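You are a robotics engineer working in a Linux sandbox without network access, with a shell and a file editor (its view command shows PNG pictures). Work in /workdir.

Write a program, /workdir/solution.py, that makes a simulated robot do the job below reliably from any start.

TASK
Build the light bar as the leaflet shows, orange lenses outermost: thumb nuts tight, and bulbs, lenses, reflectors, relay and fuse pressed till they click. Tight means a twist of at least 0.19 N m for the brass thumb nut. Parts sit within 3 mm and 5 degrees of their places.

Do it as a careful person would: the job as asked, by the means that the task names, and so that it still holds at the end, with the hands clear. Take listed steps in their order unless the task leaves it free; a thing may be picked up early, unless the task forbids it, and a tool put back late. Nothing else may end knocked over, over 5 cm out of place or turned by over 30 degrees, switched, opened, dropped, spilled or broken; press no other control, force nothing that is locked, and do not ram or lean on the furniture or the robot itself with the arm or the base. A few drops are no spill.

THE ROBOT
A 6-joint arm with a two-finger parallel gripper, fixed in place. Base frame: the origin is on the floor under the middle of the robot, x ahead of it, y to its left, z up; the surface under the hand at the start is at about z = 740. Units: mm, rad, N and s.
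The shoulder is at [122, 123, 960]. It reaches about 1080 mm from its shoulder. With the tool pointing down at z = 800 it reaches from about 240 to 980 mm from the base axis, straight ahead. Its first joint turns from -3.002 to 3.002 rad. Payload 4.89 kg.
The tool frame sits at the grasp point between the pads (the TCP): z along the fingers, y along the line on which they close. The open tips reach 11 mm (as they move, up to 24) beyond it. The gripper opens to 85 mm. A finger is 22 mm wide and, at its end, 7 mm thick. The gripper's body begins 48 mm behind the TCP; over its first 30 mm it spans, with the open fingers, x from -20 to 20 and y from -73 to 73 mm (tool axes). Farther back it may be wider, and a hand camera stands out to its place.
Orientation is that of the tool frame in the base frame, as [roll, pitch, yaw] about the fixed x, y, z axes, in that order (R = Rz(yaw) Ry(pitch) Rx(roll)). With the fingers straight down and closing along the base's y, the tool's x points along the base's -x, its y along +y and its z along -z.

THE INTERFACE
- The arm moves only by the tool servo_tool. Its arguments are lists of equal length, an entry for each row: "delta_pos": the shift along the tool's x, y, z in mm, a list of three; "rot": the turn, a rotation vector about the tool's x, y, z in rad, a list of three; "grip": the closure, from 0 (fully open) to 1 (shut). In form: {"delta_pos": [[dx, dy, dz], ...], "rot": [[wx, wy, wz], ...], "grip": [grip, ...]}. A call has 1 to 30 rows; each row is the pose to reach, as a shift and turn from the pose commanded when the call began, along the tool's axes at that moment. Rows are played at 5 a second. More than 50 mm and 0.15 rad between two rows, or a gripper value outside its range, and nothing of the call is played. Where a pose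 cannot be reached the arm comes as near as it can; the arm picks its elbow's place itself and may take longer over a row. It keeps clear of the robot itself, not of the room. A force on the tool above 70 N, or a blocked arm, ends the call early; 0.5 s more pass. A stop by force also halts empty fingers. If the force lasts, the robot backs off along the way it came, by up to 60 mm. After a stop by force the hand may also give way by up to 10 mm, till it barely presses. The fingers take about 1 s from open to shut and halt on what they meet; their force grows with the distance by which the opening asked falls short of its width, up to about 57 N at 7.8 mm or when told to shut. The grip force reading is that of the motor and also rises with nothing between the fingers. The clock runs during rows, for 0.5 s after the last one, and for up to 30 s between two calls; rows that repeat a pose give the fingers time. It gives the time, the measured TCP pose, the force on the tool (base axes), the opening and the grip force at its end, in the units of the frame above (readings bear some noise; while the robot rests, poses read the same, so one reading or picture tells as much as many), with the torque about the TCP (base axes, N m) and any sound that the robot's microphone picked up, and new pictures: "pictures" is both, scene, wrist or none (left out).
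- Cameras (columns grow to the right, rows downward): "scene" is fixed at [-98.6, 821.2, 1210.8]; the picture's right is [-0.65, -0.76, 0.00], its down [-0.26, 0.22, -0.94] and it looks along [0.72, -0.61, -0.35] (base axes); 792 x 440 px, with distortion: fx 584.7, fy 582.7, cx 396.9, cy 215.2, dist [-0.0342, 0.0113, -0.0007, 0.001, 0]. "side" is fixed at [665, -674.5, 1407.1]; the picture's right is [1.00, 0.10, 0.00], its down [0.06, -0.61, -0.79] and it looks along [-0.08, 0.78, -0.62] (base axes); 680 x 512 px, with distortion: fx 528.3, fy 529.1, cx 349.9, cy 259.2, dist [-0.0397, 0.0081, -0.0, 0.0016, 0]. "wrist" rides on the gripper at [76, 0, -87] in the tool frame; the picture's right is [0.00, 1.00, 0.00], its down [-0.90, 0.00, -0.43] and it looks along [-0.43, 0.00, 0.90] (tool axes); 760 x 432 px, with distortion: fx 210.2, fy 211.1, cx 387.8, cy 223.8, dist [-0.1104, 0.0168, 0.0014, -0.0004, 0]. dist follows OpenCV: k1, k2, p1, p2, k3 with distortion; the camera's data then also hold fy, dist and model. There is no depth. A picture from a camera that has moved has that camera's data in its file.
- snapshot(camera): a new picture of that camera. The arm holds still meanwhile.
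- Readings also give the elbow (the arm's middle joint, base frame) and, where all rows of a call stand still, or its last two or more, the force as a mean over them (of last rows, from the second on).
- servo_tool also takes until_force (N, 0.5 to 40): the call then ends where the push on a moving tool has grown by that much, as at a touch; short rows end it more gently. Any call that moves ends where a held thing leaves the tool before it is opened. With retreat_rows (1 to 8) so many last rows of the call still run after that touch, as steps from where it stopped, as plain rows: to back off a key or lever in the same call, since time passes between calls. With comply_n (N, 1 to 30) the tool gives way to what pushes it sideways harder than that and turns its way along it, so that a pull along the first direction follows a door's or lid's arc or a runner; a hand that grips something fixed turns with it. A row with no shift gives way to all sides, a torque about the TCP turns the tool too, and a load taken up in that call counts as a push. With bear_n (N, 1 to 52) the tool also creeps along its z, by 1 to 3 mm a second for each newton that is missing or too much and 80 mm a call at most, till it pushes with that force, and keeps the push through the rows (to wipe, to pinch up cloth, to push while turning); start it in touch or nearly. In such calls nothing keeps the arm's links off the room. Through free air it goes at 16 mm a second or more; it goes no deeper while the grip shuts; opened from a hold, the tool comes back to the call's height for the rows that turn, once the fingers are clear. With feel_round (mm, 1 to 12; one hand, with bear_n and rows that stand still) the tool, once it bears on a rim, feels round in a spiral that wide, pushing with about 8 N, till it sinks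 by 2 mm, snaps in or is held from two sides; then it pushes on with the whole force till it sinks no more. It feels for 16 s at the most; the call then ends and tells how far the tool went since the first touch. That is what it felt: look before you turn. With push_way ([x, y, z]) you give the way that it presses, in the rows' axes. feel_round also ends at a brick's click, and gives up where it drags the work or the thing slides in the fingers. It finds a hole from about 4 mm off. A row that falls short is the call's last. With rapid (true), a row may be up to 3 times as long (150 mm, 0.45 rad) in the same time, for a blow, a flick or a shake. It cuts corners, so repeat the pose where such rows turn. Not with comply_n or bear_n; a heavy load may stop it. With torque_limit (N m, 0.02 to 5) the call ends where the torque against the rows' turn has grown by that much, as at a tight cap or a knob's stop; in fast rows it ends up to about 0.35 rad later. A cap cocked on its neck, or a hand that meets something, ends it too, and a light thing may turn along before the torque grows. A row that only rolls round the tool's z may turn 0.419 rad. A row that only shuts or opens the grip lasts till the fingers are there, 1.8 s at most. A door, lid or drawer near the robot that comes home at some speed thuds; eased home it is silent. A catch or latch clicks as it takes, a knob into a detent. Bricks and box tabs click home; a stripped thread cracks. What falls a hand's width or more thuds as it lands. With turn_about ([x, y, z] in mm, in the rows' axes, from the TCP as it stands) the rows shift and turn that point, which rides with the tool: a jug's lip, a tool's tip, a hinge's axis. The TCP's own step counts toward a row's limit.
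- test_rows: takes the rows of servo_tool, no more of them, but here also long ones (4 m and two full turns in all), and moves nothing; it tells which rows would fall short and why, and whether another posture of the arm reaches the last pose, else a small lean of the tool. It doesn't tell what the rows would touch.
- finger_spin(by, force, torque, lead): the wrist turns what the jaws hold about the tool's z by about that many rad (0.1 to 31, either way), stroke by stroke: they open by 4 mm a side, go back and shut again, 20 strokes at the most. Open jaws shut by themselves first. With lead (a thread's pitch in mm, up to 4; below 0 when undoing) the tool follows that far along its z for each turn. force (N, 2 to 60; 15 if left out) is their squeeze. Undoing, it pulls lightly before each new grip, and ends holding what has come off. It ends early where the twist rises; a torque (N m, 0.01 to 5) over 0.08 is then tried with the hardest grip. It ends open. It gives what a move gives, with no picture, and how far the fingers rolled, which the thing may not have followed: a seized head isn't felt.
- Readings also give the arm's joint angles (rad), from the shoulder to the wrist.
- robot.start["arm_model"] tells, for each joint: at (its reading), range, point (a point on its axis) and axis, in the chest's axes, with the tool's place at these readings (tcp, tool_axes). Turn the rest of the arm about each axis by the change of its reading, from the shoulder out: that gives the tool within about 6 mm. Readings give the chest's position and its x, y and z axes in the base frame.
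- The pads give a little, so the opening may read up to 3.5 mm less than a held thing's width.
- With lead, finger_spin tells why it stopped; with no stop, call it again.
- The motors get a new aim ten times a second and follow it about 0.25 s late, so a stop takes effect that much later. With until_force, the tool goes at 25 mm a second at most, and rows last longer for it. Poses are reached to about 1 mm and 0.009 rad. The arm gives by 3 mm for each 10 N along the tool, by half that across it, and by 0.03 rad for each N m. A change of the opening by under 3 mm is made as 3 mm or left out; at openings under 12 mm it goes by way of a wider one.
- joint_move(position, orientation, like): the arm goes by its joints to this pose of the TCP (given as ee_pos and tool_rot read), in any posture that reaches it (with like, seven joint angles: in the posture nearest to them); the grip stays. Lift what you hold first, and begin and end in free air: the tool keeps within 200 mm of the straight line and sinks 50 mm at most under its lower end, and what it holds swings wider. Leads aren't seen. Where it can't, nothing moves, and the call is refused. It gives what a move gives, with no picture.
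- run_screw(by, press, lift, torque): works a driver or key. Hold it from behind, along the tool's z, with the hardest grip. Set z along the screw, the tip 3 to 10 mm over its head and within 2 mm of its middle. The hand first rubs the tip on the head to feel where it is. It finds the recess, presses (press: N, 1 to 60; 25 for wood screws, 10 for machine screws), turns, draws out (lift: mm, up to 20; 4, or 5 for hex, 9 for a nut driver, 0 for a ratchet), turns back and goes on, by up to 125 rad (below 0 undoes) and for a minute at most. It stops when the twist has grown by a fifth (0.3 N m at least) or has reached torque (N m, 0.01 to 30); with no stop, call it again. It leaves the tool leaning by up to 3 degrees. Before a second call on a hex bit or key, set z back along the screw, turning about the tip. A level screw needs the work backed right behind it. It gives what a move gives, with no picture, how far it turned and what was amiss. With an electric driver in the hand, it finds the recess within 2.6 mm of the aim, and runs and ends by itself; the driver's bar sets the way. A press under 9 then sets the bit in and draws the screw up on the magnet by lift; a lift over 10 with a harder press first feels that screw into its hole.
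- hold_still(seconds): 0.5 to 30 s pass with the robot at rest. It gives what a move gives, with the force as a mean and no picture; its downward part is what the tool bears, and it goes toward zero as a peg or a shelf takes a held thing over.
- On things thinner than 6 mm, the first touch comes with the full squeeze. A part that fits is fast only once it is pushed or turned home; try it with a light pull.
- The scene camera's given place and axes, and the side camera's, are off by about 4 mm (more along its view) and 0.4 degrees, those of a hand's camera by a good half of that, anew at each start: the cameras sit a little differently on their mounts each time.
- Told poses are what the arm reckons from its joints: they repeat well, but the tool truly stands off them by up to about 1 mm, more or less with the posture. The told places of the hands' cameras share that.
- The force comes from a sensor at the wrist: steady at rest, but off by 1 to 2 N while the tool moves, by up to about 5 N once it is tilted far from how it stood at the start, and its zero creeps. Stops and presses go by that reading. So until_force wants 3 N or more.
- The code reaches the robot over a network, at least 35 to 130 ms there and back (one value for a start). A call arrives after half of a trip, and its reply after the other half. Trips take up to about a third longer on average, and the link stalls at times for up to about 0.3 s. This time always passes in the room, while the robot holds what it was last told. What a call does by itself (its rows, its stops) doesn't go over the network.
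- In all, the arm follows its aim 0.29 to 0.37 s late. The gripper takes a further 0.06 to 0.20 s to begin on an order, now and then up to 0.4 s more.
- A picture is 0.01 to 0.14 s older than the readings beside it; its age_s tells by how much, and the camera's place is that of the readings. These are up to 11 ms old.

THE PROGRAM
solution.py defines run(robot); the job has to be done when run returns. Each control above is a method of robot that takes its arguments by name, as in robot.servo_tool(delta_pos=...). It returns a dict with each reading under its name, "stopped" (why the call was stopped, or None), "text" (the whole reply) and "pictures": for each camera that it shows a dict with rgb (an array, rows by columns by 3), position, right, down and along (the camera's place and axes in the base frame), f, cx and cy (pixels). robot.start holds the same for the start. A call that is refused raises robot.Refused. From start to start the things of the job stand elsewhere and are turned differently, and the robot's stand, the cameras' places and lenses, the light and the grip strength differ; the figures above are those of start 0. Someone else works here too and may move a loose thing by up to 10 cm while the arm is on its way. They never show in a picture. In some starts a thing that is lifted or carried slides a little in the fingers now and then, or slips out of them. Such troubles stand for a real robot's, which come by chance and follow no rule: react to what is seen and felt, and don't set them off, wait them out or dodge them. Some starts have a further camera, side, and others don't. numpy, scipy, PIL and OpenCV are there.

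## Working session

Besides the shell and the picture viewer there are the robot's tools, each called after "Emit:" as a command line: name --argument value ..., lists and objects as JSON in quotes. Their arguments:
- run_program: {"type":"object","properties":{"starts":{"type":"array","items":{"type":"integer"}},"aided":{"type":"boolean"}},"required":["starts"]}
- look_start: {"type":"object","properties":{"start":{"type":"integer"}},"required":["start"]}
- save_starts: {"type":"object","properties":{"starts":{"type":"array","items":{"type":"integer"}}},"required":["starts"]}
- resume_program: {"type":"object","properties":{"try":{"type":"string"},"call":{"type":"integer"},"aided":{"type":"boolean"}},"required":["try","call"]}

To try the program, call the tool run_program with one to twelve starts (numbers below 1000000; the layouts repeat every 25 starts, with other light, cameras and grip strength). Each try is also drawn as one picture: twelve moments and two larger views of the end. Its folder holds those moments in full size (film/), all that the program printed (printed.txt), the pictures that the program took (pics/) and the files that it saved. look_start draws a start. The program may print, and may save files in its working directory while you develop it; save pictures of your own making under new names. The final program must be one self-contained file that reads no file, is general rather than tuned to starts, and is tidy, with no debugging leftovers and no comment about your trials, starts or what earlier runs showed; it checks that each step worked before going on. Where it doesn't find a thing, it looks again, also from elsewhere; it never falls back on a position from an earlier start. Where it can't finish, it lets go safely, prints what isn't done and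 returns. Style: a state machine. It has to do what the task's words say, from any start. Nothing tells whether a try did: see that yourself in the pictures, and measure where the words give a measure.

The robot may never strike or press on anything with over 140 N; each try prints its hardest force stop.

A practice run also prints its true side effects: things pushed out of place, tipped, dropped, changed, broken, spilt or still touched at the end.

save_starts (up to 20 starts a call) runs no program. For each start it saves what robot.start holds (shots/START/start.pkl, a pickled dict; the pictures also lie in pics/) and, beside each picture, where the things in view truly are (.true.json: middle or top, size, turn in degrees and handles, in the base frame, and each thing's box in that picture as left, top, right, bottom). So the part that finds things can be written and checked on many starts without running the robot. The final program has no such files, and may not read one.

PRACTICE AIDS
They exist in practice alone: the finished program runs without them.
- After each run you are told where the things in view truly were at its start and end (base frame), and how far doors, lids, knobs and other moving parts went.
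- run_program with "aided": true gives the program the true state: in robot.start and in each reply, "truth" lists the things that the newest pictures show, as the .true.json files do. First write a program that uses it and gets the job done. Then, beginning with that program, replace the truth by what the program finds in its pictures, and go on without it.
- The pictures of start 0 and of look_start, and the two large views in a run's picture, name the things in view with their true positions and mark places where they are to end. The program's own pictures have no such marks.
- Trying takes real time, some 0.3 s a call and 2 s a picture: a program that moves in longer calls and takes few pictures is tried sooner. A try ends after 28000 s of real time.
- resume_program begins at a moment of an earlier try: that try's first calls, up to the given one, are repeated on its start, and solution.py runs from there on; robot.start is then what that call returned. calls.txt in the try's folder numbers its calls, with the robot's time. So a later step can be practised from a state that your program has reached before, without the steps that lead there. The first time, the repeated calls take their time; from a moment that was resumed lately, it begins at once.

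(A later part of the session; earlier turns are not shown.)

```bash
cd /workdir && cat src/80_build.py
```

```text
# ---------------------------------------------------------------- the state machine

class State(Enum):
    OVERVIEW = auto()
    CALIBRATE = auto()
    SURVEY = auto()
    CHOOSE = auto()
    INSPECT = auto()
    PICK = auto()
    SET_DOWN = auto()
    ALIGN = auto()
    INSERT = auto()
    PRESS = auto()
    PUSH = auto()
    RUN_DOWN = auto()
    TIGHTEN = auto()
    CHECK = auto()
    RECOVER = auto()
    FIND_BAR = auto()
    RESEAT = auto()
    UNCLIP = auto()
    FINISH = auto()
    END = auto()


class Builder:
    """Each state is a method that does its step, checks it and returns the next state."""

    ATTEMPTS = 14  # for each part; also the most setbacks in a row
    STROKE = 2.8  # how far the wrist rolls to either side to turn a nut
    TWIST, LEAST_TWIST = 0.3, 0.24  # N m
    PLUNGE = 110  # N mm: the most that a push times the way left to go may come to

    def __init__(self, robot):
        self.bench, self.jobs = Bench(), leaflet_jobs()
        self.planner = Planner(Kinematics(robot.start), self.bench)
        self.arm = Arm(robot, self.planner)
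        self.job = self.part = self.move = self.seat = None
        self.in_hand = None  # the held part's pose in the tool frame
        self.fast = self.bar_in_doubt = False
        self.surveys = self.setbacks = 0
        self.high_views = []
        self.rechecked, self.doubts = [], []  # parts handled since a pop was heard, and pops never cleared up

    def run(self, state=State.OVERVIEW):
        while state is not State.END:
            try:
                state = getattr(self, state.name.lower())()
            except (Setback, self.arm.robot.Refused) as trouble:
                print(f"{self.job}: {trouble}" if self.job else trouble)
                self.setbacks += 1
                hopeful = self.setbacks < self.ATTEMPTS
                state = State.END if state is State.FINISH else State.RECOVER if hopeful else State.FINISH
        left = [str(job) for job in self.jobs if not job.done] + self.doubts
        print("Not done: " + ", ".join(left) if left else "The light bar is built.")

    # ---- looking round

    def pictures(self, poses):
        """The views from those of the poses that the arm can get to."""
        self.arm.rise()
        views = [self.arm.travel(pose, Arm.FULL_OPENING, look=True)
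                 for pose in poses if pose is not None and self.arm.route(pose)]
        if not views:
            raise Setback("the arm can't get to where it would look")
        return views

    def overview(self):
        """Finds the bar, the boards and the leaflet from high up."""
        bench, origin = self.bench, self.planner.kinematics.origin
        bench.bar, bench.boards = None, []

        def high_pose(azimuth):
            return shift(origin) @ turn(Z, azimuth * DEG) @ shift(620 + 30 * (self.setbacks % 3), 0, 160) @ DOWN

        def find(model, stance, level, centre, half):
            thing = locate(model, shift(Z * TABLE_Z) @ stance, TABLE_Z + level, views,
                           centre + np.outer((-half, half), X + Y), bench.things())
            return thing if thing and thing.likeness > 0.3 else None

        views = []
        for azimuth in (15, 60, -30, 105, -75):
            views += self.pictures([high_pose(azimuth)])
            bar = find(BAR, np.eye(4), BAR_TOP - 1, self.arm.pose[:3, 3], 400)
            if bar and bar.likeness > 0.6:
                break
        else:
            raise Setback("the bar isn't to be seen")
        views += self.pictures(high_pose(heading(bar.middle - origin) / DEG + change) for change in (30, 0, -30))
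        bench.bar = find(BAR, np.eye(4), BAR_TOP - 1, bar.middle, 40) or bar
        calibrate(self.arm.mount, bench.bar, views)
        balance(self.arm.mount, bench.bar, views)
        for _ in BOARDS:
            bench.boards += filter(None, [find(BOARDS[0], np.eye(4), BOARD_TOP, bar.middle, 450)])
        behind = bar.middle + 250 * self.planner.outward(bar.middle)
        bench.leaflet = find(LEAFLET, LEAFLET_STANCE, 0, behind, 220)
        if len(bench.boards) < 2 or not bench.leaflet:
            raise Setback("the boards or the leaflet aren't to be seen")
        bench.find_cloth(views)
        self.high_views = views
        return State.CALIBRATE

    def calibrate(self):
        """Looks at the bar from all sides to learn its exact place and that of the camera on the hand."""
        bar, poses = self.bench.bar, []
        way = self.planner.outward(bar.middle)
        for yaw, height, lean in ((-2.3, 100, 0 * X), (-1.4, 90, X), (-0.5, 170, 0 * X), (0, 70, -Y), (0, 70, 0 * X),
                                  (1.0, 90, -X), (2.0, 120, 0 * X)):
            choices = (self.planner.raised(shift(bar.middle - back * way + height * Z) @ turn(Z, heading(way))
                                           @ turn(lean, 0.45) @ turn(Z, yaw) @ DOWN) for back in (25, 60, 100))
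            poses.append(next((pose for pose in choices if self.planner.effort(pose) < np.inf), None))
        views = self.pictures(poses)
        calibrate(self.arm.mount, bar, views)
        balance(self.arm.mount, bar, views)
        if min(likeness(Thing(BAR, bar.pose), [view], (), SLIDING, (2,)) for view in views) < FAIR:
            self.arm.mount.pose = Mount.STATED
            raise Setback("the hand camera couldn't be calibrated")
        return State.SURVEY

    def survey(self):
        """Looks the bench over for loose parts; after the first time farther out, and from other places."""
        bench = self.bench
        middle = np.mean([board.middle for board in bench.boards], axis=0)
        way = unit(np.cross(bench.boards[0].middle - bench.boards[1].middle, Z))
        way *= np.sign(way @ self.planner.outward(middle))
        if self.surveys:
            change = 30 * (-1) ** self.surveys
            lanes = {along + change: np.array([-270, -150, -30, 90]) - change for along in range(600, -601, -120)}
        else:
            lanes = {along: (80, -40, -160) if abs(along) > 300 else (-20, -160)
                     for along in (480, 350, 220, 75, -75, -220, -350, -480)}
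        eyes = [middle + ahead * way + along * np.cross(Z, way) + 190 * Z
                for k, (along, lane) in enumerate(lanes.items(), 1) for ahead in lane[::(-1) ** k]]
        views = self.pictures(self.planner.viewpoint(eye, way, 0) for eye in eyes)
        self.surveys += 1
        bench.review(views, middle, np.inf)
        for model in PLATES:
            bench.find_plates(model, sum(job.kind.model is model and not job.done for job in self.jobs), views)
        bench.find_cloth(self.high_views + views)
        bench.refit_boards(views)
        return State.CHOOSE

    def find_bar(self):
        """Finds the bar anew, with what is fitted to it."""
        bench = self.bench
        views = self.pictures(self.planner.close_ups(bench.bar.middle, 210))
        known = Thing(BAR, bench.bar.pose)
        known.likeness = likeness(known, views, (), SLIDING)
        found = locate(BAR, shift(Z * bench.level), bench.level + BAR_TOP - 1, views,
                       known.middle + np.outer((-130, 130), X + Y), ())
        bar = found if found and found.likeness > known.likeness else known
        bar.pose = bar.pose @ turn(Z, np.pi * (bar.pose[:3, 0] @ known.pose[:3, 0] < 0))
        fitted = [Thing(thing.model, bar.pose @ inverse(bench.bar.pose) @ thing.pose) for thing in bench.fitted]
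        if likeness(bar, views, fitted, SLIDING, (8, 6, 4, 3, 2)) < 0.4:
            raise Setback("the bar isn't to be seen")
        bench.move_bar(bar.pose)
        self.bar_in_doubt = False
        return State.CHOOSE

    # ---- fetching a part

    def choose(self):
        self.job = job = next((job for job in self.jobs if not job.done), None)
        if self.bar_in_doubt:
            return State.FIND_BAR
        if self.arm.clicks < 0:
            return State.RESEAT
        self.rechecked.clear()
        if not job or job.attempts >= self.ATTEMPTS:
            return State.FINISH
        job.attempts += 1
        parts = [thing for thing in self.bench.loose if thing.model is job.kind.model]
        if not parts:
            job.attempts += 2
            return State.SURVEY
        if self.part not in parts:
            self.part = min(parts, key=lambda part: norm(part.middle - self.bench.seat(job)[:3, 3]))
        return State.INSPECT

    def inspect(self):
        """Takes a close look at the part and what lies round it, and plans the next move."""
        part, centre = self.part, self.part.middle
        swivel = (0.5, 0, -0.5)[self.job.attempts % 3]
        views = self.pictures(self.planner.close_ups(centre, 90 + 0.7 * part.model.radius, swivel))
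        self.bench.review(views, centre, 40)
        if part not in self.bench.loose and part.model in PLATES:
            self.bench.find_plate_near(part.model, centre, views)
        if part not in self.bench.loose or part.model is not self.job.kind.model or norm(part.middle - centre) > 25:
            return State.CHOOSE
        self.part, self.move = self.planner.next_move(part, self.job)
        if not self.move and self.bench.felt:
            self.bench.felt.clear()
            self.part, self.move = self.planner.next_move(part, self.job)
        if not self.move:
            self.bench.loose.remove(part)
            raise Setback("no grip reaches the part")
        return State.PICK

    def pick(self):
        arm, part, move = self.arm, self.part, self.move
        tool = shift(-move.drag) @ move.pose @ move.grip
        view = arm.travel(self.planner.raised(drawn_back(tool)), move.opening, look=True)
        seen = Thing(part.model, part.pose)
        if likeness(seen, [view], self.bench.neighbours(part), leeway(1, 1, 0.1, 1e-3, 1e-3, 1e-3), (3, 2)) < 0.3:
            raise Setback("the part is no longer where it was seen")
        offset = shift(seen.middle - part.middle)
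        if arm.feel(offset @ drawn_back(tool), offset @ tool):
            if arm.pose[2, 3] > tool[2, 3] + 2.5:
                self.bench.felt.append(apply(arm.pose, hand_corners(arm.opening)[:8]))
                raise Setback("the fingers met something on their way down")
            arm.play([shift(Z) @ arm.aim])
        if norm(move.drag) > 2:
            arm.open_to(move.width + 6)
            arm.feel(shift(move.drag) @ arm.aim, force=8)
        in_hand = inverse(arm.pose) @ offset @ move.pose
        arm.open_to(0)
        if not -4 < arm.opening - move.width < 2 + 25 * abs(move.skew):
            arm.open_to(move.opening)
            raise Setback("the fingers missed the part")
        self.bench.felt.clear()
        self.in_hand = shift(Y * (inverse(move.grip) - in_hand)[1, 3]) @ in_hand
        if not move.final:
            return State.UNCLIP if part in self.bench.fitted else State.SET_DOWN
        self.seat = shift(-self.job.kind.drop * Z) @ move.target
        if self.job.kind.is_started(part.pose, self.seat):
            self.seat[:2, 3] = seen.pose[:2, 3]
            return State.INSERT
        return State.ALIGN

    def holds_part(self):
        return self.arm.opening > max(self.move.width - 6, 2)

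    def carry(self, target):
        """Brings the held part over the target and returns the view from there. Where the arm can, it keeps the
        part low, so that it wouldn't bounce or roll far if it slipped."""
        arm, start, tool = self.arm, self.arm.aim, target @ self.move.grip
        load = apply(self.in_hand, self.part.model.cloud[::3])
        rows = self.planner.low_path(start, tool, self.part, load, arm.opening)
        held_back = arm.feel(rows[0] if rows else shift(14 * Z) @ start, force=40) or arm.push < -8
        if not self.holds_part():
            raise Setback("the part has slipped out")
        if held_back:
            arm.play(arm.line(start, step=3))
            self.let_go()
            self.bar_in_doubt = True
            raise Setback("the part is stuck")
        if rows:
            return arm.glide(*rows[1:], step=22, look=True)
        return arm.travel(self.planner.raised(tool, load), 0, load, look=True)

    def see_held(self, view):
        if not self.holds_part():
            raise Setback("the part has slipped out")
        held = find_in_hand(self.part.model, self.in_hand, self.move.skew, view)
        self.in_hand = inverse(view.tool) @ held.pose
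        return held

    def let_go(self):
        self.arm.ease()
        self.part.pose, self.in_hand = self.arm.pose @ self.in_hand, None
        self.arm.open_to(self.move.width + Planner.RELEASE)

    def set_down(self):
        arm, move = self.arm, self.move
        self.see_held(self.carry(move.target))
        tool = move.target @ inverse(self.in_hand)
        if self.planner.effort(tool) == np.inf:
            tool = move.target @ move.grip
        if not arm.feel(shift(3 * Z) @ tool):
            arm.feel(shift(-1.5 * Z) @ tool, force=3, step=1)
        elif arm.pose[2, 3] > tool[2, 3] + 8 and move.target is not move.pose:
            raise Setback("something lies where the part was to be put down")
        self.let_go()
        arm.glide(drawn_back(arm.aim), step=10)
        return State.CHOOSE

    # ---- fitting it

    def see_seat(self, view, held):
        """Finds the seat in the view; this also makes up for where the arm errs in this posture."""
        bench, host = self.bench, self.job.host
        bar = Thing(BAR, bench.bar.pose)
        if likeness(bar, [view], [held, *bench.fitted], leeway(2, 2, 0.02, 1e-5, 1e-5, 0.005), (5, 4, 3, 2)) < 0.35:
            self.bar_in_doubt = True
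            raise Setback("the bar is no longer where it was seen")
        bench.move_bar(shift(Z * (bench.level - bar.pose[2, 3])) @ bar.pose)
        if host:
            others = [held, *[thing for thing in bench.fitted if thing is not host.part]]
            likeness(host.part, [view], others, leeway(1, 1, 0.01, 1e-5, 1e-5, 0.005), (3, 2))
        seat = bench.seat(self.job)
        self.seat = min(twins(held.model, seat, True), key=lambda twin: angle_between(twin[:3, 0], held.pose[:3, 0]))
        if held.model in ROUND:
            self.seat[:3, :3] = (swing(held.pose[:3, 2], Z) @ held.pose)[:3, :3]

    def over_seat(self, height):
        return shift(height * Z) @ self.seat @ inverse(self.in_hand)

    def height(self):
        return (self.arm.pose @ self.in_hand)[2, 3] - self.seat[2, 3]

    def align(self):
        """Lines the part up just over its seat, by pictures that show both."""
        arm, kind = self.arm, self.job.kind
        taken = apply(self.in_hand, kind.model.middle)

        def line_up(view):
            held = self.see_held(view)
            self.see_seat(view, held)
            slide = norm(apply(self.in_hand, kind.model.middle) - taken)
            unsure = kind.model in ROUND and slide > 1.2 + 0.3 * self.job.attempts
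            barred = slide > 2 and not self.planner.admits(self.over_seat(kind.drop + 2), self.move.width, self.part)
            if unsure or barred:
                raise Setback("the part has slid too far in the fingers")

        line_up(self.carry(shift(Z * (kind.entry + 5)) @ self.seat))
        if arm.feel(self.over_seat(kind.entry + 5), look=True):
            raise Setback("the part met something above its seat")
        line_up(arm.view())
        arm.glide(self.over_seat(kind.entry + 2.5))
        arm.clicks = min(arm.clicks, 0)
        return State.INSERT

    def has_clicked(self):
        if self.arm.clicks < 0:
            raise Setback("a fitted part has popped out")
        return self.arm.clicks > 0

    def insert(self):
        """Lowers the part into what guides it. If it lands on the rim, the hand feels round for the way in,
        then tries places nearby, most of them ahead and behind, which is the way that the camera judges worst."""
        arm, kind = self.arm, self.job.kind
        self.fast, self.bar_in_doubt, arm.snaps = False, True, 0

        def goes_in():
            arm.feel(shift(Z * (kind.drop - 1 - self.height())) @ arm.aim, force=4, step=2)
            for force in (3, 10, 25):
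                if kind.clicks and not self.has_clicked():
                    arm.press(force, 1.2)
            return self.has_clicked() or self.height() < kind.caught

        def feels_in():
            arm.ease()
            if not self.has_clicked():
                arm.bear(8, [arm.aim] * 5, feel_round=3)
            return goes_in()

        def goes_in_at(ahead, aside):
            arm.ease()
            offset = ahead * unit(np.cross(Z, arm.aim[:3, 1])) + aside * arm.aim[:3, 1]
            arm.glide(shift(3 * Z) @ arm.aim, shift(offset) @ self.over_seat(kind.entry + 2.5))
            return goes_in()

        nearby = [(-1.2, 0), (1.2, 0), (0, -1), (0, 1), (-2.4, 0), (2.4, 0)]
        if not (goes_in() or feels_in() or kind.shallow or any(itertools.starmap(goes_in_at, nearby))):
            raise Setback("the part doesn't go onto its seat")
        if kind.model is NUT:
            return State.RUN_DOWN
        return State.PUSH if kind.slides and not self.job.pushes else State.PRESS

    def press(self):
        """Presses harder, till the part clicks or, if it is a plate, lies flat."""
        kind = self.job.kind
        if kind.clicks:
            for force in (40, 52):
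                if not self.has_clicked():
                    self.arm.press(force, 1.4)
            if not self.has_clicked() and self.height() > kind.caught:
                raise Setback("the part doesn't go into its seat")
            return State.PUSH
        if self.height() >= kind.drop + 1.5:
            self.arm.press(8, 1.4)
        self.fast = self.height() < kind.drop + 1.5
        return State.CHECK

    def push(self):
        """Lets the part go, and pushes on its top unless it is known to be home. A click that came along with
        a pop counts only after that push; which part has popped is found out later."""
        arm, home = self.arm, self.arm.clicks > 0
        self.let_go()
        if not home and arm.clicks <= 0:
            self.job.pushes += 1
            self.push_on(Thing(self.part.model, self.seat))
        self.fast = home or arm.snaps > 0
        return State.CHECK

    def push_on(self, part):
        """Pushes a part down till it clicks, with shut fingers, which can't slide along it as a grip can.
        The farther it has to go, the gentler the push, since the hand would land hard when it gives way."""
        arm, clicks, tool = self.arm, self.arm.clicks, upright(self.arm.aim)
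        tool[:3, 3] = (*part.middle[:2], part.cloud[:, 2].max() + finger_tip(0))
        arm.travel(self.planner.raised(tool), 0)
        arm.open_to(0)
        if not arm.feel(shift(6 * Z) @ tool):
            arm.feel(shift(-3 * Z) @ tool, step=1)
        for force in (12, 30, 52, 52):
            gap = arm.pose[2, 3] - tool[2, 3]
            if arm.clicks <= clicks and gap > -4:
                arm.press(min(force, self.PLUNGE / max(gap, 1)), 1.6)
        arm.ease()

    def regrip_nut(self, roll, opening):
        """Lets the nut go, turns back to the given roll, squarely over the stud, and takes it again."""
        arm = self.arm
        nut = arm.pose @ self.in_hand
        arm.open_to(self.move.width + 10)
        tool = upright(arm.aim)
        tool[:3, 3] = self.seat[:3, 3] + Z * (max(self.height(), 0) + NUT_HOLD + finger_tip(self.move.width))
        if norm(step_between(arm.aim, tool) / Arm.SLACK) > 1:
            arm.glide(tool)
        arm.play(arm.rolls(roll))
        arm.open_to(opening)
        self.in_hand = inverse(arm.pose) @ nut

    def run_down(self):
        """Spins the nut down its thread with a light grip, which can't overtighten it."""
        arm, light = self.arm, self.move.width - 4.5
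        if norm(self.in_hand[:2, 3]) < 1 and self.in_hand[2, 2] < -0.999:
            arm.bear(3, arm.rolls(self.STROKE), torque_limit=0.12)
        for _ in range(9):
            self.regrip_nut(-self.STROKE, light)
            arm.bear(2, arm.rolls(self.STROKE), torque_limit=0.12)
            if "torque" in str(arm.stopped) and self.height() < 2.5:
                break
        return State.TIGHTEN if self.height() < 2.5 else State.CHECK

    def tighten(self):
        """Turns the nut slowly up to the twist, then measures what it takes to turn it any further."""
        arm = self.arm
        for _ in range(6):
            self.regrip_nut(min(arm.posture[5], 0), 0)
            arm.play(arm.rolls(self.STROKE, 0.03), torque_limit=self.TWIST)
            if arm.stopped:
                arm.play([arm.aim @ turn(Z, 0.03), arm.aim @ turn(Z, 0.045)])
                self.fast = arm.twist > self.LEAST_TWIST
            if self.fast:
                break
        return State.CHECK

    def check(self):
        """Lets the part go, and sees whether it sits in its place."""
        arm, bench, job, part = self.arm, self.bench, self.job, self.part
        if self.in_hand is not None:
            self.let_go()
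        view = arm.glide(self.planner.raised(shift(35 * Z) @ arm.aim), step=20, look=True)
        if not self.fast:
            part.pose = shift(Z * max(part.pose[2, 3] - self.seat[2, 3], 0)) @ self.seat
            raise Setback("the part isn't fast yet")
        offset, part.pose = (part.pose - self.seat)[:3, 3] * [1, 1, 0], bench.seat(job)
        self.bar_in_doubt = not bench.shows_in_place(part, [view])
        if self.bar_in_doubt:
            views = self.pictures(self.planner.close_ups(part.middle, 100 + 0.7 * part.model.radius))
            # What has clicked or is tight may have taken the bar along to where it was let go.
            places = [part] if part.model in PLATES else [part, Thing(part.model, shift(offset) @ part.pose)]
            if not any(bench.shows_in_place(place, views) for place in places):
                raise Setback("the part isn't in its place")
        bench.loose.remove(part)
        bench.fitted.append(part)
        arm.clicks = min(arm.clicks - job.kind.clicks, 0)
        job.part, self.setbacks = part, 0
        return State.CHOOSE

    # ---- when a step fails

    def recover(self):
        """Frees the hand: a held part goes back to where it lay, and a lost one is sought below where it was lost."""
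        arm, move, job = self.arm, self.move, self.job
        if not self.surveys:
            return State.OVERVIEW
        arm.ease()
        if self.in_hand is None:
            return State.CHOOSE
        if not self.holds_part():
            self.let_go()
            self.bench.drop(self.part)
        elif move.final and arm.clicks >= 0 and job.kind.is_started(arm.pose @ self.in_hand, self.bench.seat(job)):
            self.let_go()
        elif move.target is not move.pose:
            move.target, move.final = move.pose, False
            return State.SET_DOWN
        else:
            self.put_down_here()
        return State.CHOOSE

    def reseat(self):
        """After a pop, takes the nearest fitted part that hasn't been tried. If it has left its place it is to be
        fitted anew; if not, a push shows whether it is the one. Bulbs under a lens come last, with the lens off."""
        arm, bench = self.arm, self.bench
        suspects = [part for part in bench.fitted if KINDS[part.model].clicks
                    and part not in self.rechecked and self.rechecked.count(bench.cover(part)) < 2]
        if not suspects:
            self.doubts.append("a part that popped out and couldn't be pressed back")
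            arm.clicks += 1
            return State.CHOOSE
        suspect = min(suspects, key=lambda part: (bool(bench.cover(part)), norm(part.middle - self.seat[:3, 3])))
        self.part = part = bench.cover(suspect) or suspect
        self.job = next((job for job in self.jobs if job.part is part), None)
        self.rechecked.append(part)
        if part is not suspect:
            self.move = self.planner.aside(part, self.job)
            return State.PICK if self.move else State.CHOOSE
        if bench.shows_in_place(part, self.pictures(self.planner.close_ups(part.middle, 110))):
            self.push_on(part)
        else:
            self.count_as_loose()
        return State.CHOOSE

    def unclip(self):
        """Works a fitted lens loose by rocking it under a pull that is too light to lift the bar."""
        arm, seated = self.arm, self.arm.aim
        self.bar_in_doubt = True
        for _ in range(20):
            if arm.pose[2, 3] < seated[2, 3] + 3:
                pulled = shift(Z * np.clip(Arm.GIVE * (arm.push + 10), -1, 1.5)) @ arm.aim
                arm.play([pulled @ turn(X, angle) for angle in (0.02, 0.02, -0.02, -0.02, 0, 0)])
        if arm.push < -4:
            arm.play(arm.line(seated, step=1))
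            self.let_go()
            raise Setback("the lens doesn't come off")
        self.count_as_loose()
        return State.SET_DOWN

    def count_as_loose(self):
        self.bench.fitted.remove(self.part)
        self.bench.loose.append(self.part)
        self.job.part = None
        self.arm.clicks += 1

    def put_down_here(self):
        lowest = apply(self.arm.pose @ self.in_hand, self.part.model.corners)[:, 2].min()
        self.arm.feel(shift(Z * (self.bench.level - lowest)) @ self.arm.aim)
        self.let_go()

    def finish(self):
        if self.in_hand is not None:
            self.put_down_here()
        self.arm.rise()
        way = self.planner.outward(self.arm.pose[:3, 3])
        rest = shift(self.planner.kinematics.origin + 480 * way + 30 * Z) @ turn(Z, heading(way)) @ DOWN
        self.arm.travel(rest, Arm.FULL_OPENING)
        return State.END


def run(robot):
    Builder(robot).run()
```

```bash
cd /workdir && ls runs/038_start150 runs/038_start150/film; cat runs/038_start149/printed.txt | tail -30; cat runs/038_start151/printed.txt; cat runs/038_start157/printed.txt
```

```text
runs/038_start150:
calls.txt
film
film.png
pics
printed.txt
solution.py

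runs/038_start150/film:
00_0s.png
01_42s.png
02_110s.png
03_164s.png
04_239s.png
05_333s.png
06_415s.png
07_573s.png
08_784s.png
09_983s.png
10_1152s.png
11_1313s.png
relay: the part isn't fast yet
Not done: relay, fuse
relay: the part isn't fast yet
The light bar is built.
left outer bulb: the fingers missed the part
relay: the part doesn't go onto its seat
The light bar is built.
```

View /workdir/runs/038_start150/film.png

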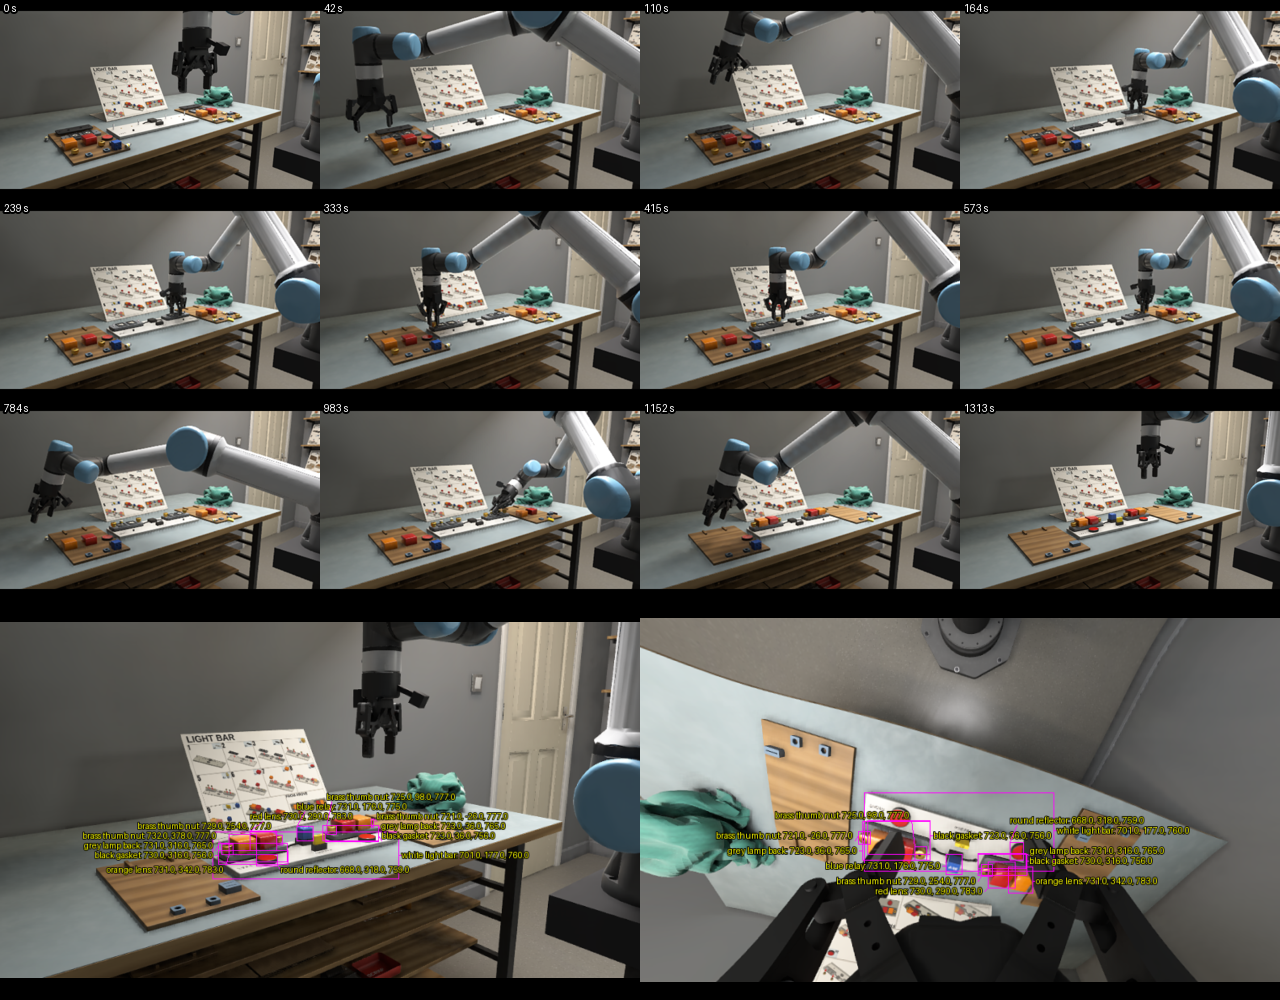

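View /workdir/runs/038_start149/film.png

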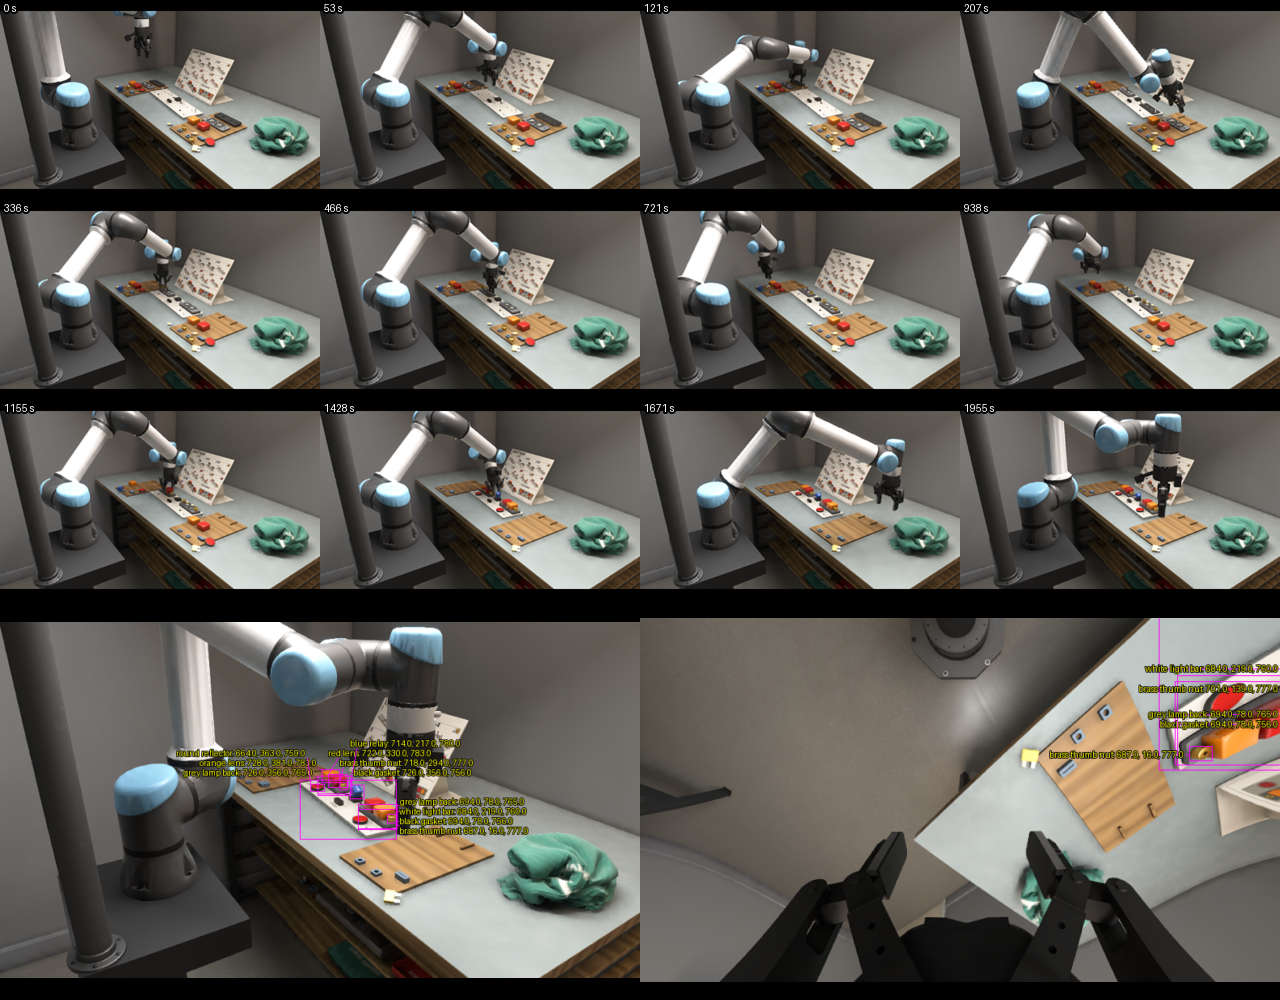

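```bash
cd /workdir && cat src/55_job.py; cat harness.py; cat mk.py; cat t30.py
```

```text
# ---------------------------------------------------------------- the job

@dataclass(eq=False)
class Kind:
    name: str
    model: Model
    body: tuple  # the heights between which the fingers may take it
    entry: float  # how far above its seat it first meets what guides it
    rests: tuple  # which of its directions point up where it is put down to be gripped anew, best first
    clicks: bool = True
    drop: float = 0.0  # how far above its seat it may be let go
    slides: bool = False  # whether it gives the fingers too little hold to be pressed home in their grip

    @property
    def caught(self):
        """Below this height above its seat, it has surely found its way in."""
        return 0.8 * self.entry - 0.4

    @property
    def shallow(self):
        """Whether its guide is so low that a small slide in the fingers could hide that it has gone in."""
        return self.entry < 7

    def is_started(self, pose, seat):
        """Whether it stands in what guides it, so that it only has to be pushed or turned home."""
        offset = pose[:3, 3] - seat[:3, 3]
        in_line = self.model in ROUND or abs(pose[:3, 0] @ seat[:3, 0]) > np.cos(4 * DEG)
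        return in_line and norm(offset[:2]) < 2.5 and offset[2] < self.caught and pose[2, 2] > np.cos(10 * DEG)

    @cached_property
    def grips(self):
        """Ways to take it: the tool's axes and the pads' middle in its frame, its width, and the gripped face."""
        found = []
        for axis in range(self.model in ROUND, 3 if self.model.radius < 30 else 2):
            heights = self.model.corners[:, 2]
            bottom, top = (0, 0.1) if axis == 2 else self.body
            body = self.model.corners[(heights >= bottom) & (heights <= top)]
            low, high = body.min(0), body.max(0)
            if axis == 2:
                high[2] = heights.max()
            elif self.model in ROUND:
                low[0] = high[0] = 0
            elif self.model in PLATES:
                low[0], high[0] = low[0] + 9, high[0] - 9
            size, middle = high - low, (high + low) / 2
            if size[axis] > 60:
                continue
            face = np.array(list(itertools.product(*[
                np.linspace(-side / 2, side / 2, int(side) + 1) if k != axis else [0] for k, side in enumerate(size)])))
            stations = (0, -20, 20, -42, 42, -56, 56) if self.model in PLATES else (0,)
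            for station, angle, flip in itertools.product(stations, np.arange(0, 360, 7.5) * DEG, (0, np.pi)):
                pose = shift(middle + station * X) @ swing(Y, np.eye(3)[axis]) @ turn(Y, angle) @ turn(Z, flip)
                found.append((pose, size[axis], ((face - station * X) @ pose[:3, :3])[:, ::2]))
        return found


NUT_HOLD = 7.5  # how far above the underside of a nut the finger tips stay, to clear the rims of the lamp back
KINDS = {kind.model: kind for kind in [
    Kind("gasket", GASKET, (0, 4), 26, (Z,), clicks=False, drop=6.0),
    Kind("lamp back", BACK, (0, 9.8), 22, (Z,), clicks=False),
    Kind("thumb nut", NUT, (6, 17.6), 12, (Z, X), clicks=False),
    Kind("bulb", BULB, (13, 26.6), 10, (X,)),
    Kind("red lens", RED_LENS, (0, 26), 4, (Z, X, Y)),
    Kind("orange lens", ORANGE_LENS, (0, 26), 4, (Z, X, Y)),
    Kind("reflector", REFLECTOR, (0, 7.8), 5, (Z, X), slides=True),
    Kind("relay", RELAY, (11.2, 36.9), 11.2, (X, Y)),
    Kind("fuse", FUSE, (12.6, 33), 12.6, (Y,))]}


@dataclass(eq=False)
class Job:
    """One part's place: `spot` in the frame of the bar, or of the part that fills the `host` job."""
    kind: Kind
    where: str
    spot: tuple
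    host: "Job" = None
    part: Thing = None
    attempts: int = 0
    pushes: int = 0

    @property
    def done(self):
        return self.part is not None

    def __str__(self):
        return f"{self.where} {self.kind.name}".strip()


def leaflet_jobs():
    sides = list(zip(("left", "right"), LAMPS))
    backs = [Job(KINDS[BACK], side, (x, y, BAR_TOP + 4)) for side, (x, y) in sides]
    ends = [(back, f"{back.where} {end}", sign * np.sign(back.spot[0]))
            for back in backs for end, sign in (("outer", 1), ("inner", -1))]
    return [*[Job(KINDS[GASKET], side, (x, y, BAR_TOP)) for side, (x, y) in sides],
            *backs,
            *[Job(KINDS[NUT], end, tuple(np.add(back.spot, (way * HOLES[1], 0, 10)))) for back, end, way in ends],
            *[Job(KINDS[BULB], end, (way * BAYS[1], 0, 3.2), back) for back, end, way in ends],
            *[Job(KINDS[RED_LENS], back.where, (way * BAYS[1], 0, 10.8), back) for back, _, way in ends[1::2]],
            *[Job(KINDS[ORANGE_LENS], back.where, (way * BAYS[1], 0, 10.8), back) for back, _, way in ends[::2]],
            *[Job(KINDS[REFLECTOR], side, (*peg, BAR_TOP)) for (side, _), peg in zip(sides, PEGS)],
            Job(KINDS[RELAY], "", (*RELAY_SOCKET, 15.3)),
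            Job(KINDS[FUSE], "", (*FUSE_SOCKET, 15))]




# ======== dev harness
import pickle, io, base64, time, traceback
np.set_printoptions(precision=2, suppress=True, linewidth=200)
_MODELS=[BAR,*BOARDS,LEAFLET,*KINDS,*KINDS.values()]
class _P(pickle.Pickler):
    def persistent_id(s,o):
        if isinstance(o,(Model,Kind)): return ('m',[o is m for m in _MODELS].index(True))
        if isinstance(o,type) and o in (Thing,Job,Bench,Mount,Move): return ('c',o.__name__)
class _U(pickle.Unpickler):
    def persistent_load(s,p): return _MODELS[p[1]] if p[0]=='m' else globals()[p[1]]
def _dumps(o):
    f=io.BytesIO(); _P(f).dump(o); return f.getvalue()
_LOG=[]
def _log(*a): _LOG.append(' '.join(str(x) for x in a))
def _name(m): return KINDS[m].name if m in KINDS else 'bar' if m is BAR else 'leaflet' if m is LEAFLET else 'board'
class _Spy:
    def __init__(s,robot): s.r=robot; s.start=robot.start; s.Refused=robot.Refused; s.calls=[]; s.npic=0
    def __getattr__(s,name):
        def f(**kw):
            r=getattr(s.r,name)(**kw); q=dict(r); q['pictures']={k:{a:b for a,b in p.items() if a!='rgb'} for k,p in r['pictures'].items()}
            s.calls.append((name,kw,q))
            o={k:v for k,v in kw.items() if k not in('delta_pos','rot','grip','pictures','push_way')}
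            extra=[l for l in r['text'].split('\n') if l.split(':')[0] not in ('time','ee_pos','tool_rot','wrist_force','moment','grip_width','grasp_force','joint angles','elbow','chest position','chest axes','mean force',"joints allow a turn about the tool's z of",'truth') and not l.startswith('stopped')]
            _log(f"   #{len(s.calls)} t{r['time']:.0f} {name[:5]}{len(kw.get('grip',[]))}{'P' if r['pictures'] else ''} {o or ''} {r['ee_pos']} F{r['wrist_force']} Mz{r['moment'][2]} w{r['grip_width']} g{r['grasp_force']}",(r['stopped'] or '')[:60],'|'.join(extra)[:120])
            return r
        return f
_lk=likeness
def likeness(thing,views,*a,**k):
    p=thing.pose; m=thing.middle; r=_lk(thing,views,*a,**k)
    if len(views)<3 and not _Q or len(a)>1 and len(views)==3 and thing.model in KINDS: _log(f'   like {_name(thing.model)} {r:.2f} d{thing.middle-m} r{rotvec(thing.pose@inverse(p))/DEG}')
    return r
_HELD=[]; _SPY=[]; _Q=[]; _fh=find_in_hand
def find_in_hand(model,in_hand,skew,view):
    _HELD.append((len(_SPY[0].calls),KINDS[model].name,in_hand,skew)); _Q.append(1); t=_fh(model,in_hand,skew,view); _Q.pop(); n=inverse(view.tool)@t.pose
    _log(f'   held {t.likeness:.2f} d{apply(n,model.middle)-apply(in_hand,model.middle)} r{rotvec(n@inverse(in_hand))/DEG} at{t.middle}'); return t
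def run(robot,save=True):
    spy=_Spy(robot); _SPY.append(spy); t0=time.time(); state=State.OVERVIEW; saves={}
    if _RESUME:
        bench,jobs,mount,start,surveys=_U(io.BytesIO(base64.b64decode(_RESUME))).load(); spy.start={**start,**robot.start,'arm_model':start['arm_model']}
    b=Builder(spy)
    if _RESUME:
        b.bench=b.planner.bench=bench; b.jobs=jobs; b.arm.mount=mount; b.surveys=surveys; state=State.CHOOSE; bench.felt=[]
        for j,n in zip(jobs,leaflet_jobs()): j.spot=n.spot if not _ONLY else j.spot
    elif _ONLY: b.jobs=[b.jobs[i] for i in _ONLY]
    def wrap_(st):
        f=getattr(b,st.name.lower(),None)
        def g():
            if st is State.CHOOSE: saves[len(spy.calls)]=_dumps((b.bench,b.jobs,b.arm.mount,{k:spy.start[k] for k in('arm_model','chest position')},b.surveys))
            else: _log(st.name,b.job or '',f'@{len(spy.calls)} real{time.time()-t0:.0f}')
            r=f()
            if st is State.SURVEY: _log('   ',[(_name(t.model)[:6],round(float(t.likeness),1)) for t in b.bench.loose],'cloth',len(b.bench.cloth.points))
            if st is State.CALIBRATE: _log('   bar',b.bench.bar.pose[:3,3],'mount',b.arm.mount.pose[:3,3])
            if r is State.PICK:
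                m=b.move; L=lambda p:int(angle_between(p[:3,2],-Z)/DEG*(1 if p[2,0]>-.02 else -1))
                _log(f'   part {b.part.middle} z{b.part.pose[:3,2]} {b.part.likeness:.2f} move {m.cost:.1f} final={m.final} skew {m.skew/DEG:.0f} lean {L(m.pose@m.grip)},{L(m.target@m.grip)} w{m.width:.1f} open{m.opening:.0f} tip{apply(m.grip,Z*finger_tip(m.width))}')
            if st is State.INSERT: _log('   seat',b.seat[:3,3])
            return r
        setattr(b,st.name.lower(),g)
    for st in State: wrap_(st)
    h=b.height
    def height(): v=h(); _log(f'   height {v:.1f}'); return v
    b.height=height
    global print
    import builtins
    def print(*a): _log('!!',*a); builtins.print(len(spy.calls),*a)
    try: b.run(state)
    except BaseException: _log(traceback.format_exc()); builtins.print(traceback.format_exc()[-600:])
    builtins.print(f'done {sum(j.done for j in b.jobs)}/{len(b.jobs)} calls {len(spy.calls)} real {time.time()-t0:.0f}')
    if save:
        open('log.txt','w').write('\n'.join(_LOG)+'\n'); pickle.dump(dict(start={k:v for k,v in spy.start.items() if k!='pictures'},calls=spy.calls,saves=saves,held=_HELD,resume=_RESUME,only=_ONLY),open('rec.pkl','wb'))
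    return b
# mk.py [only=0,2,..] [resume=RUN:CALL]  -> solution.py with dev harness
import glob,sys,os,pickle,base64
os.system('./build.sh'); a=dict(x.split('=') for x in sys.argv[1:]); res=None
if 'resume' in a:
    r,c=a['resume'].split(':'); res=base64.b64encode(pickle.load(open(glob.glob(f'runs/{r}*/rec.pkl')[0],'rb'))['saves'][int(c)])
only=[int(i) for i in a['only'].split(',')] if 'only' in a else None
open('solution.py','w').write(open('sol.py').read()+open('harness.py').read()+f'_ONLY={only}\n_RESUME={res}\n'+(open(a['extra']).read() if 'extra' in a else ''))
os.system('python lint.py')
from dev import *
import sol
R=Plain('038_start149'); O=Run(sorted(glob.glob('runs/*_start74'))[0].split('/')[1])
for k in sorted(O.r['saves']):
    b,jobs=O.state(k)[:2]
    if jobs[17].done: break
b.felt=[]; b.cloth=Relief(NOTHING,15); K=sorted(R.files)[1:]
bar=Thing(BAR,O.state(min(O.r['saves']))[0].bar.pose); V=[R[k] for k in K[4:11]]; calibrate(R.mount,bar,[R[k] for k in K[:4]]); calibrate(R.mount,bar,V); balance(R.mount,bar,V)
b.move_bar(bar.pose); print(likeness(bar,[R[k] for k in (724,725,726)],b.fitted,SLIDING,(8,6,4,3,2)),bar.middle); b.move_bar(bar.pose)
part=next(t for t in b.loose if t.model is RELAY); part.pose=shift(5*Z)@b.seat(jobs[18])
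pickle.dump(R.mount,open('v/m149.pkl','wb'))
if __name__=='__main__':
  om=sol.merit
  def spy(thing,views,others,reaches):
    p0=thing.pose.copy(); m0=thing.middle
    r=om(thing,views,others,reaches)
    if thing.model is RELAY and thing.likeness>.25: print(NAMES[thing.model],m0.round(),p0[:3,2],'->',thing.middle.round(),thing.pose[:3,2],round(thing.likeness,2),round(r),'share',round(paint_share(thing,views,others),2))
    return r
  sol.merit=spy
  views=[R[k] for k in (727,728,729)]
  print('near',len(nearest(views,part.middle)),RELAY.clearness)
  R.crops([727,728,729,724],part.middle,40,[part],380)
  b.review(views,part.middle,40); print([(NAMES[t.model],t.middle,t.likeness) for t in b.loose],b.may_hold_part(part.middle),b.buries(part))
```

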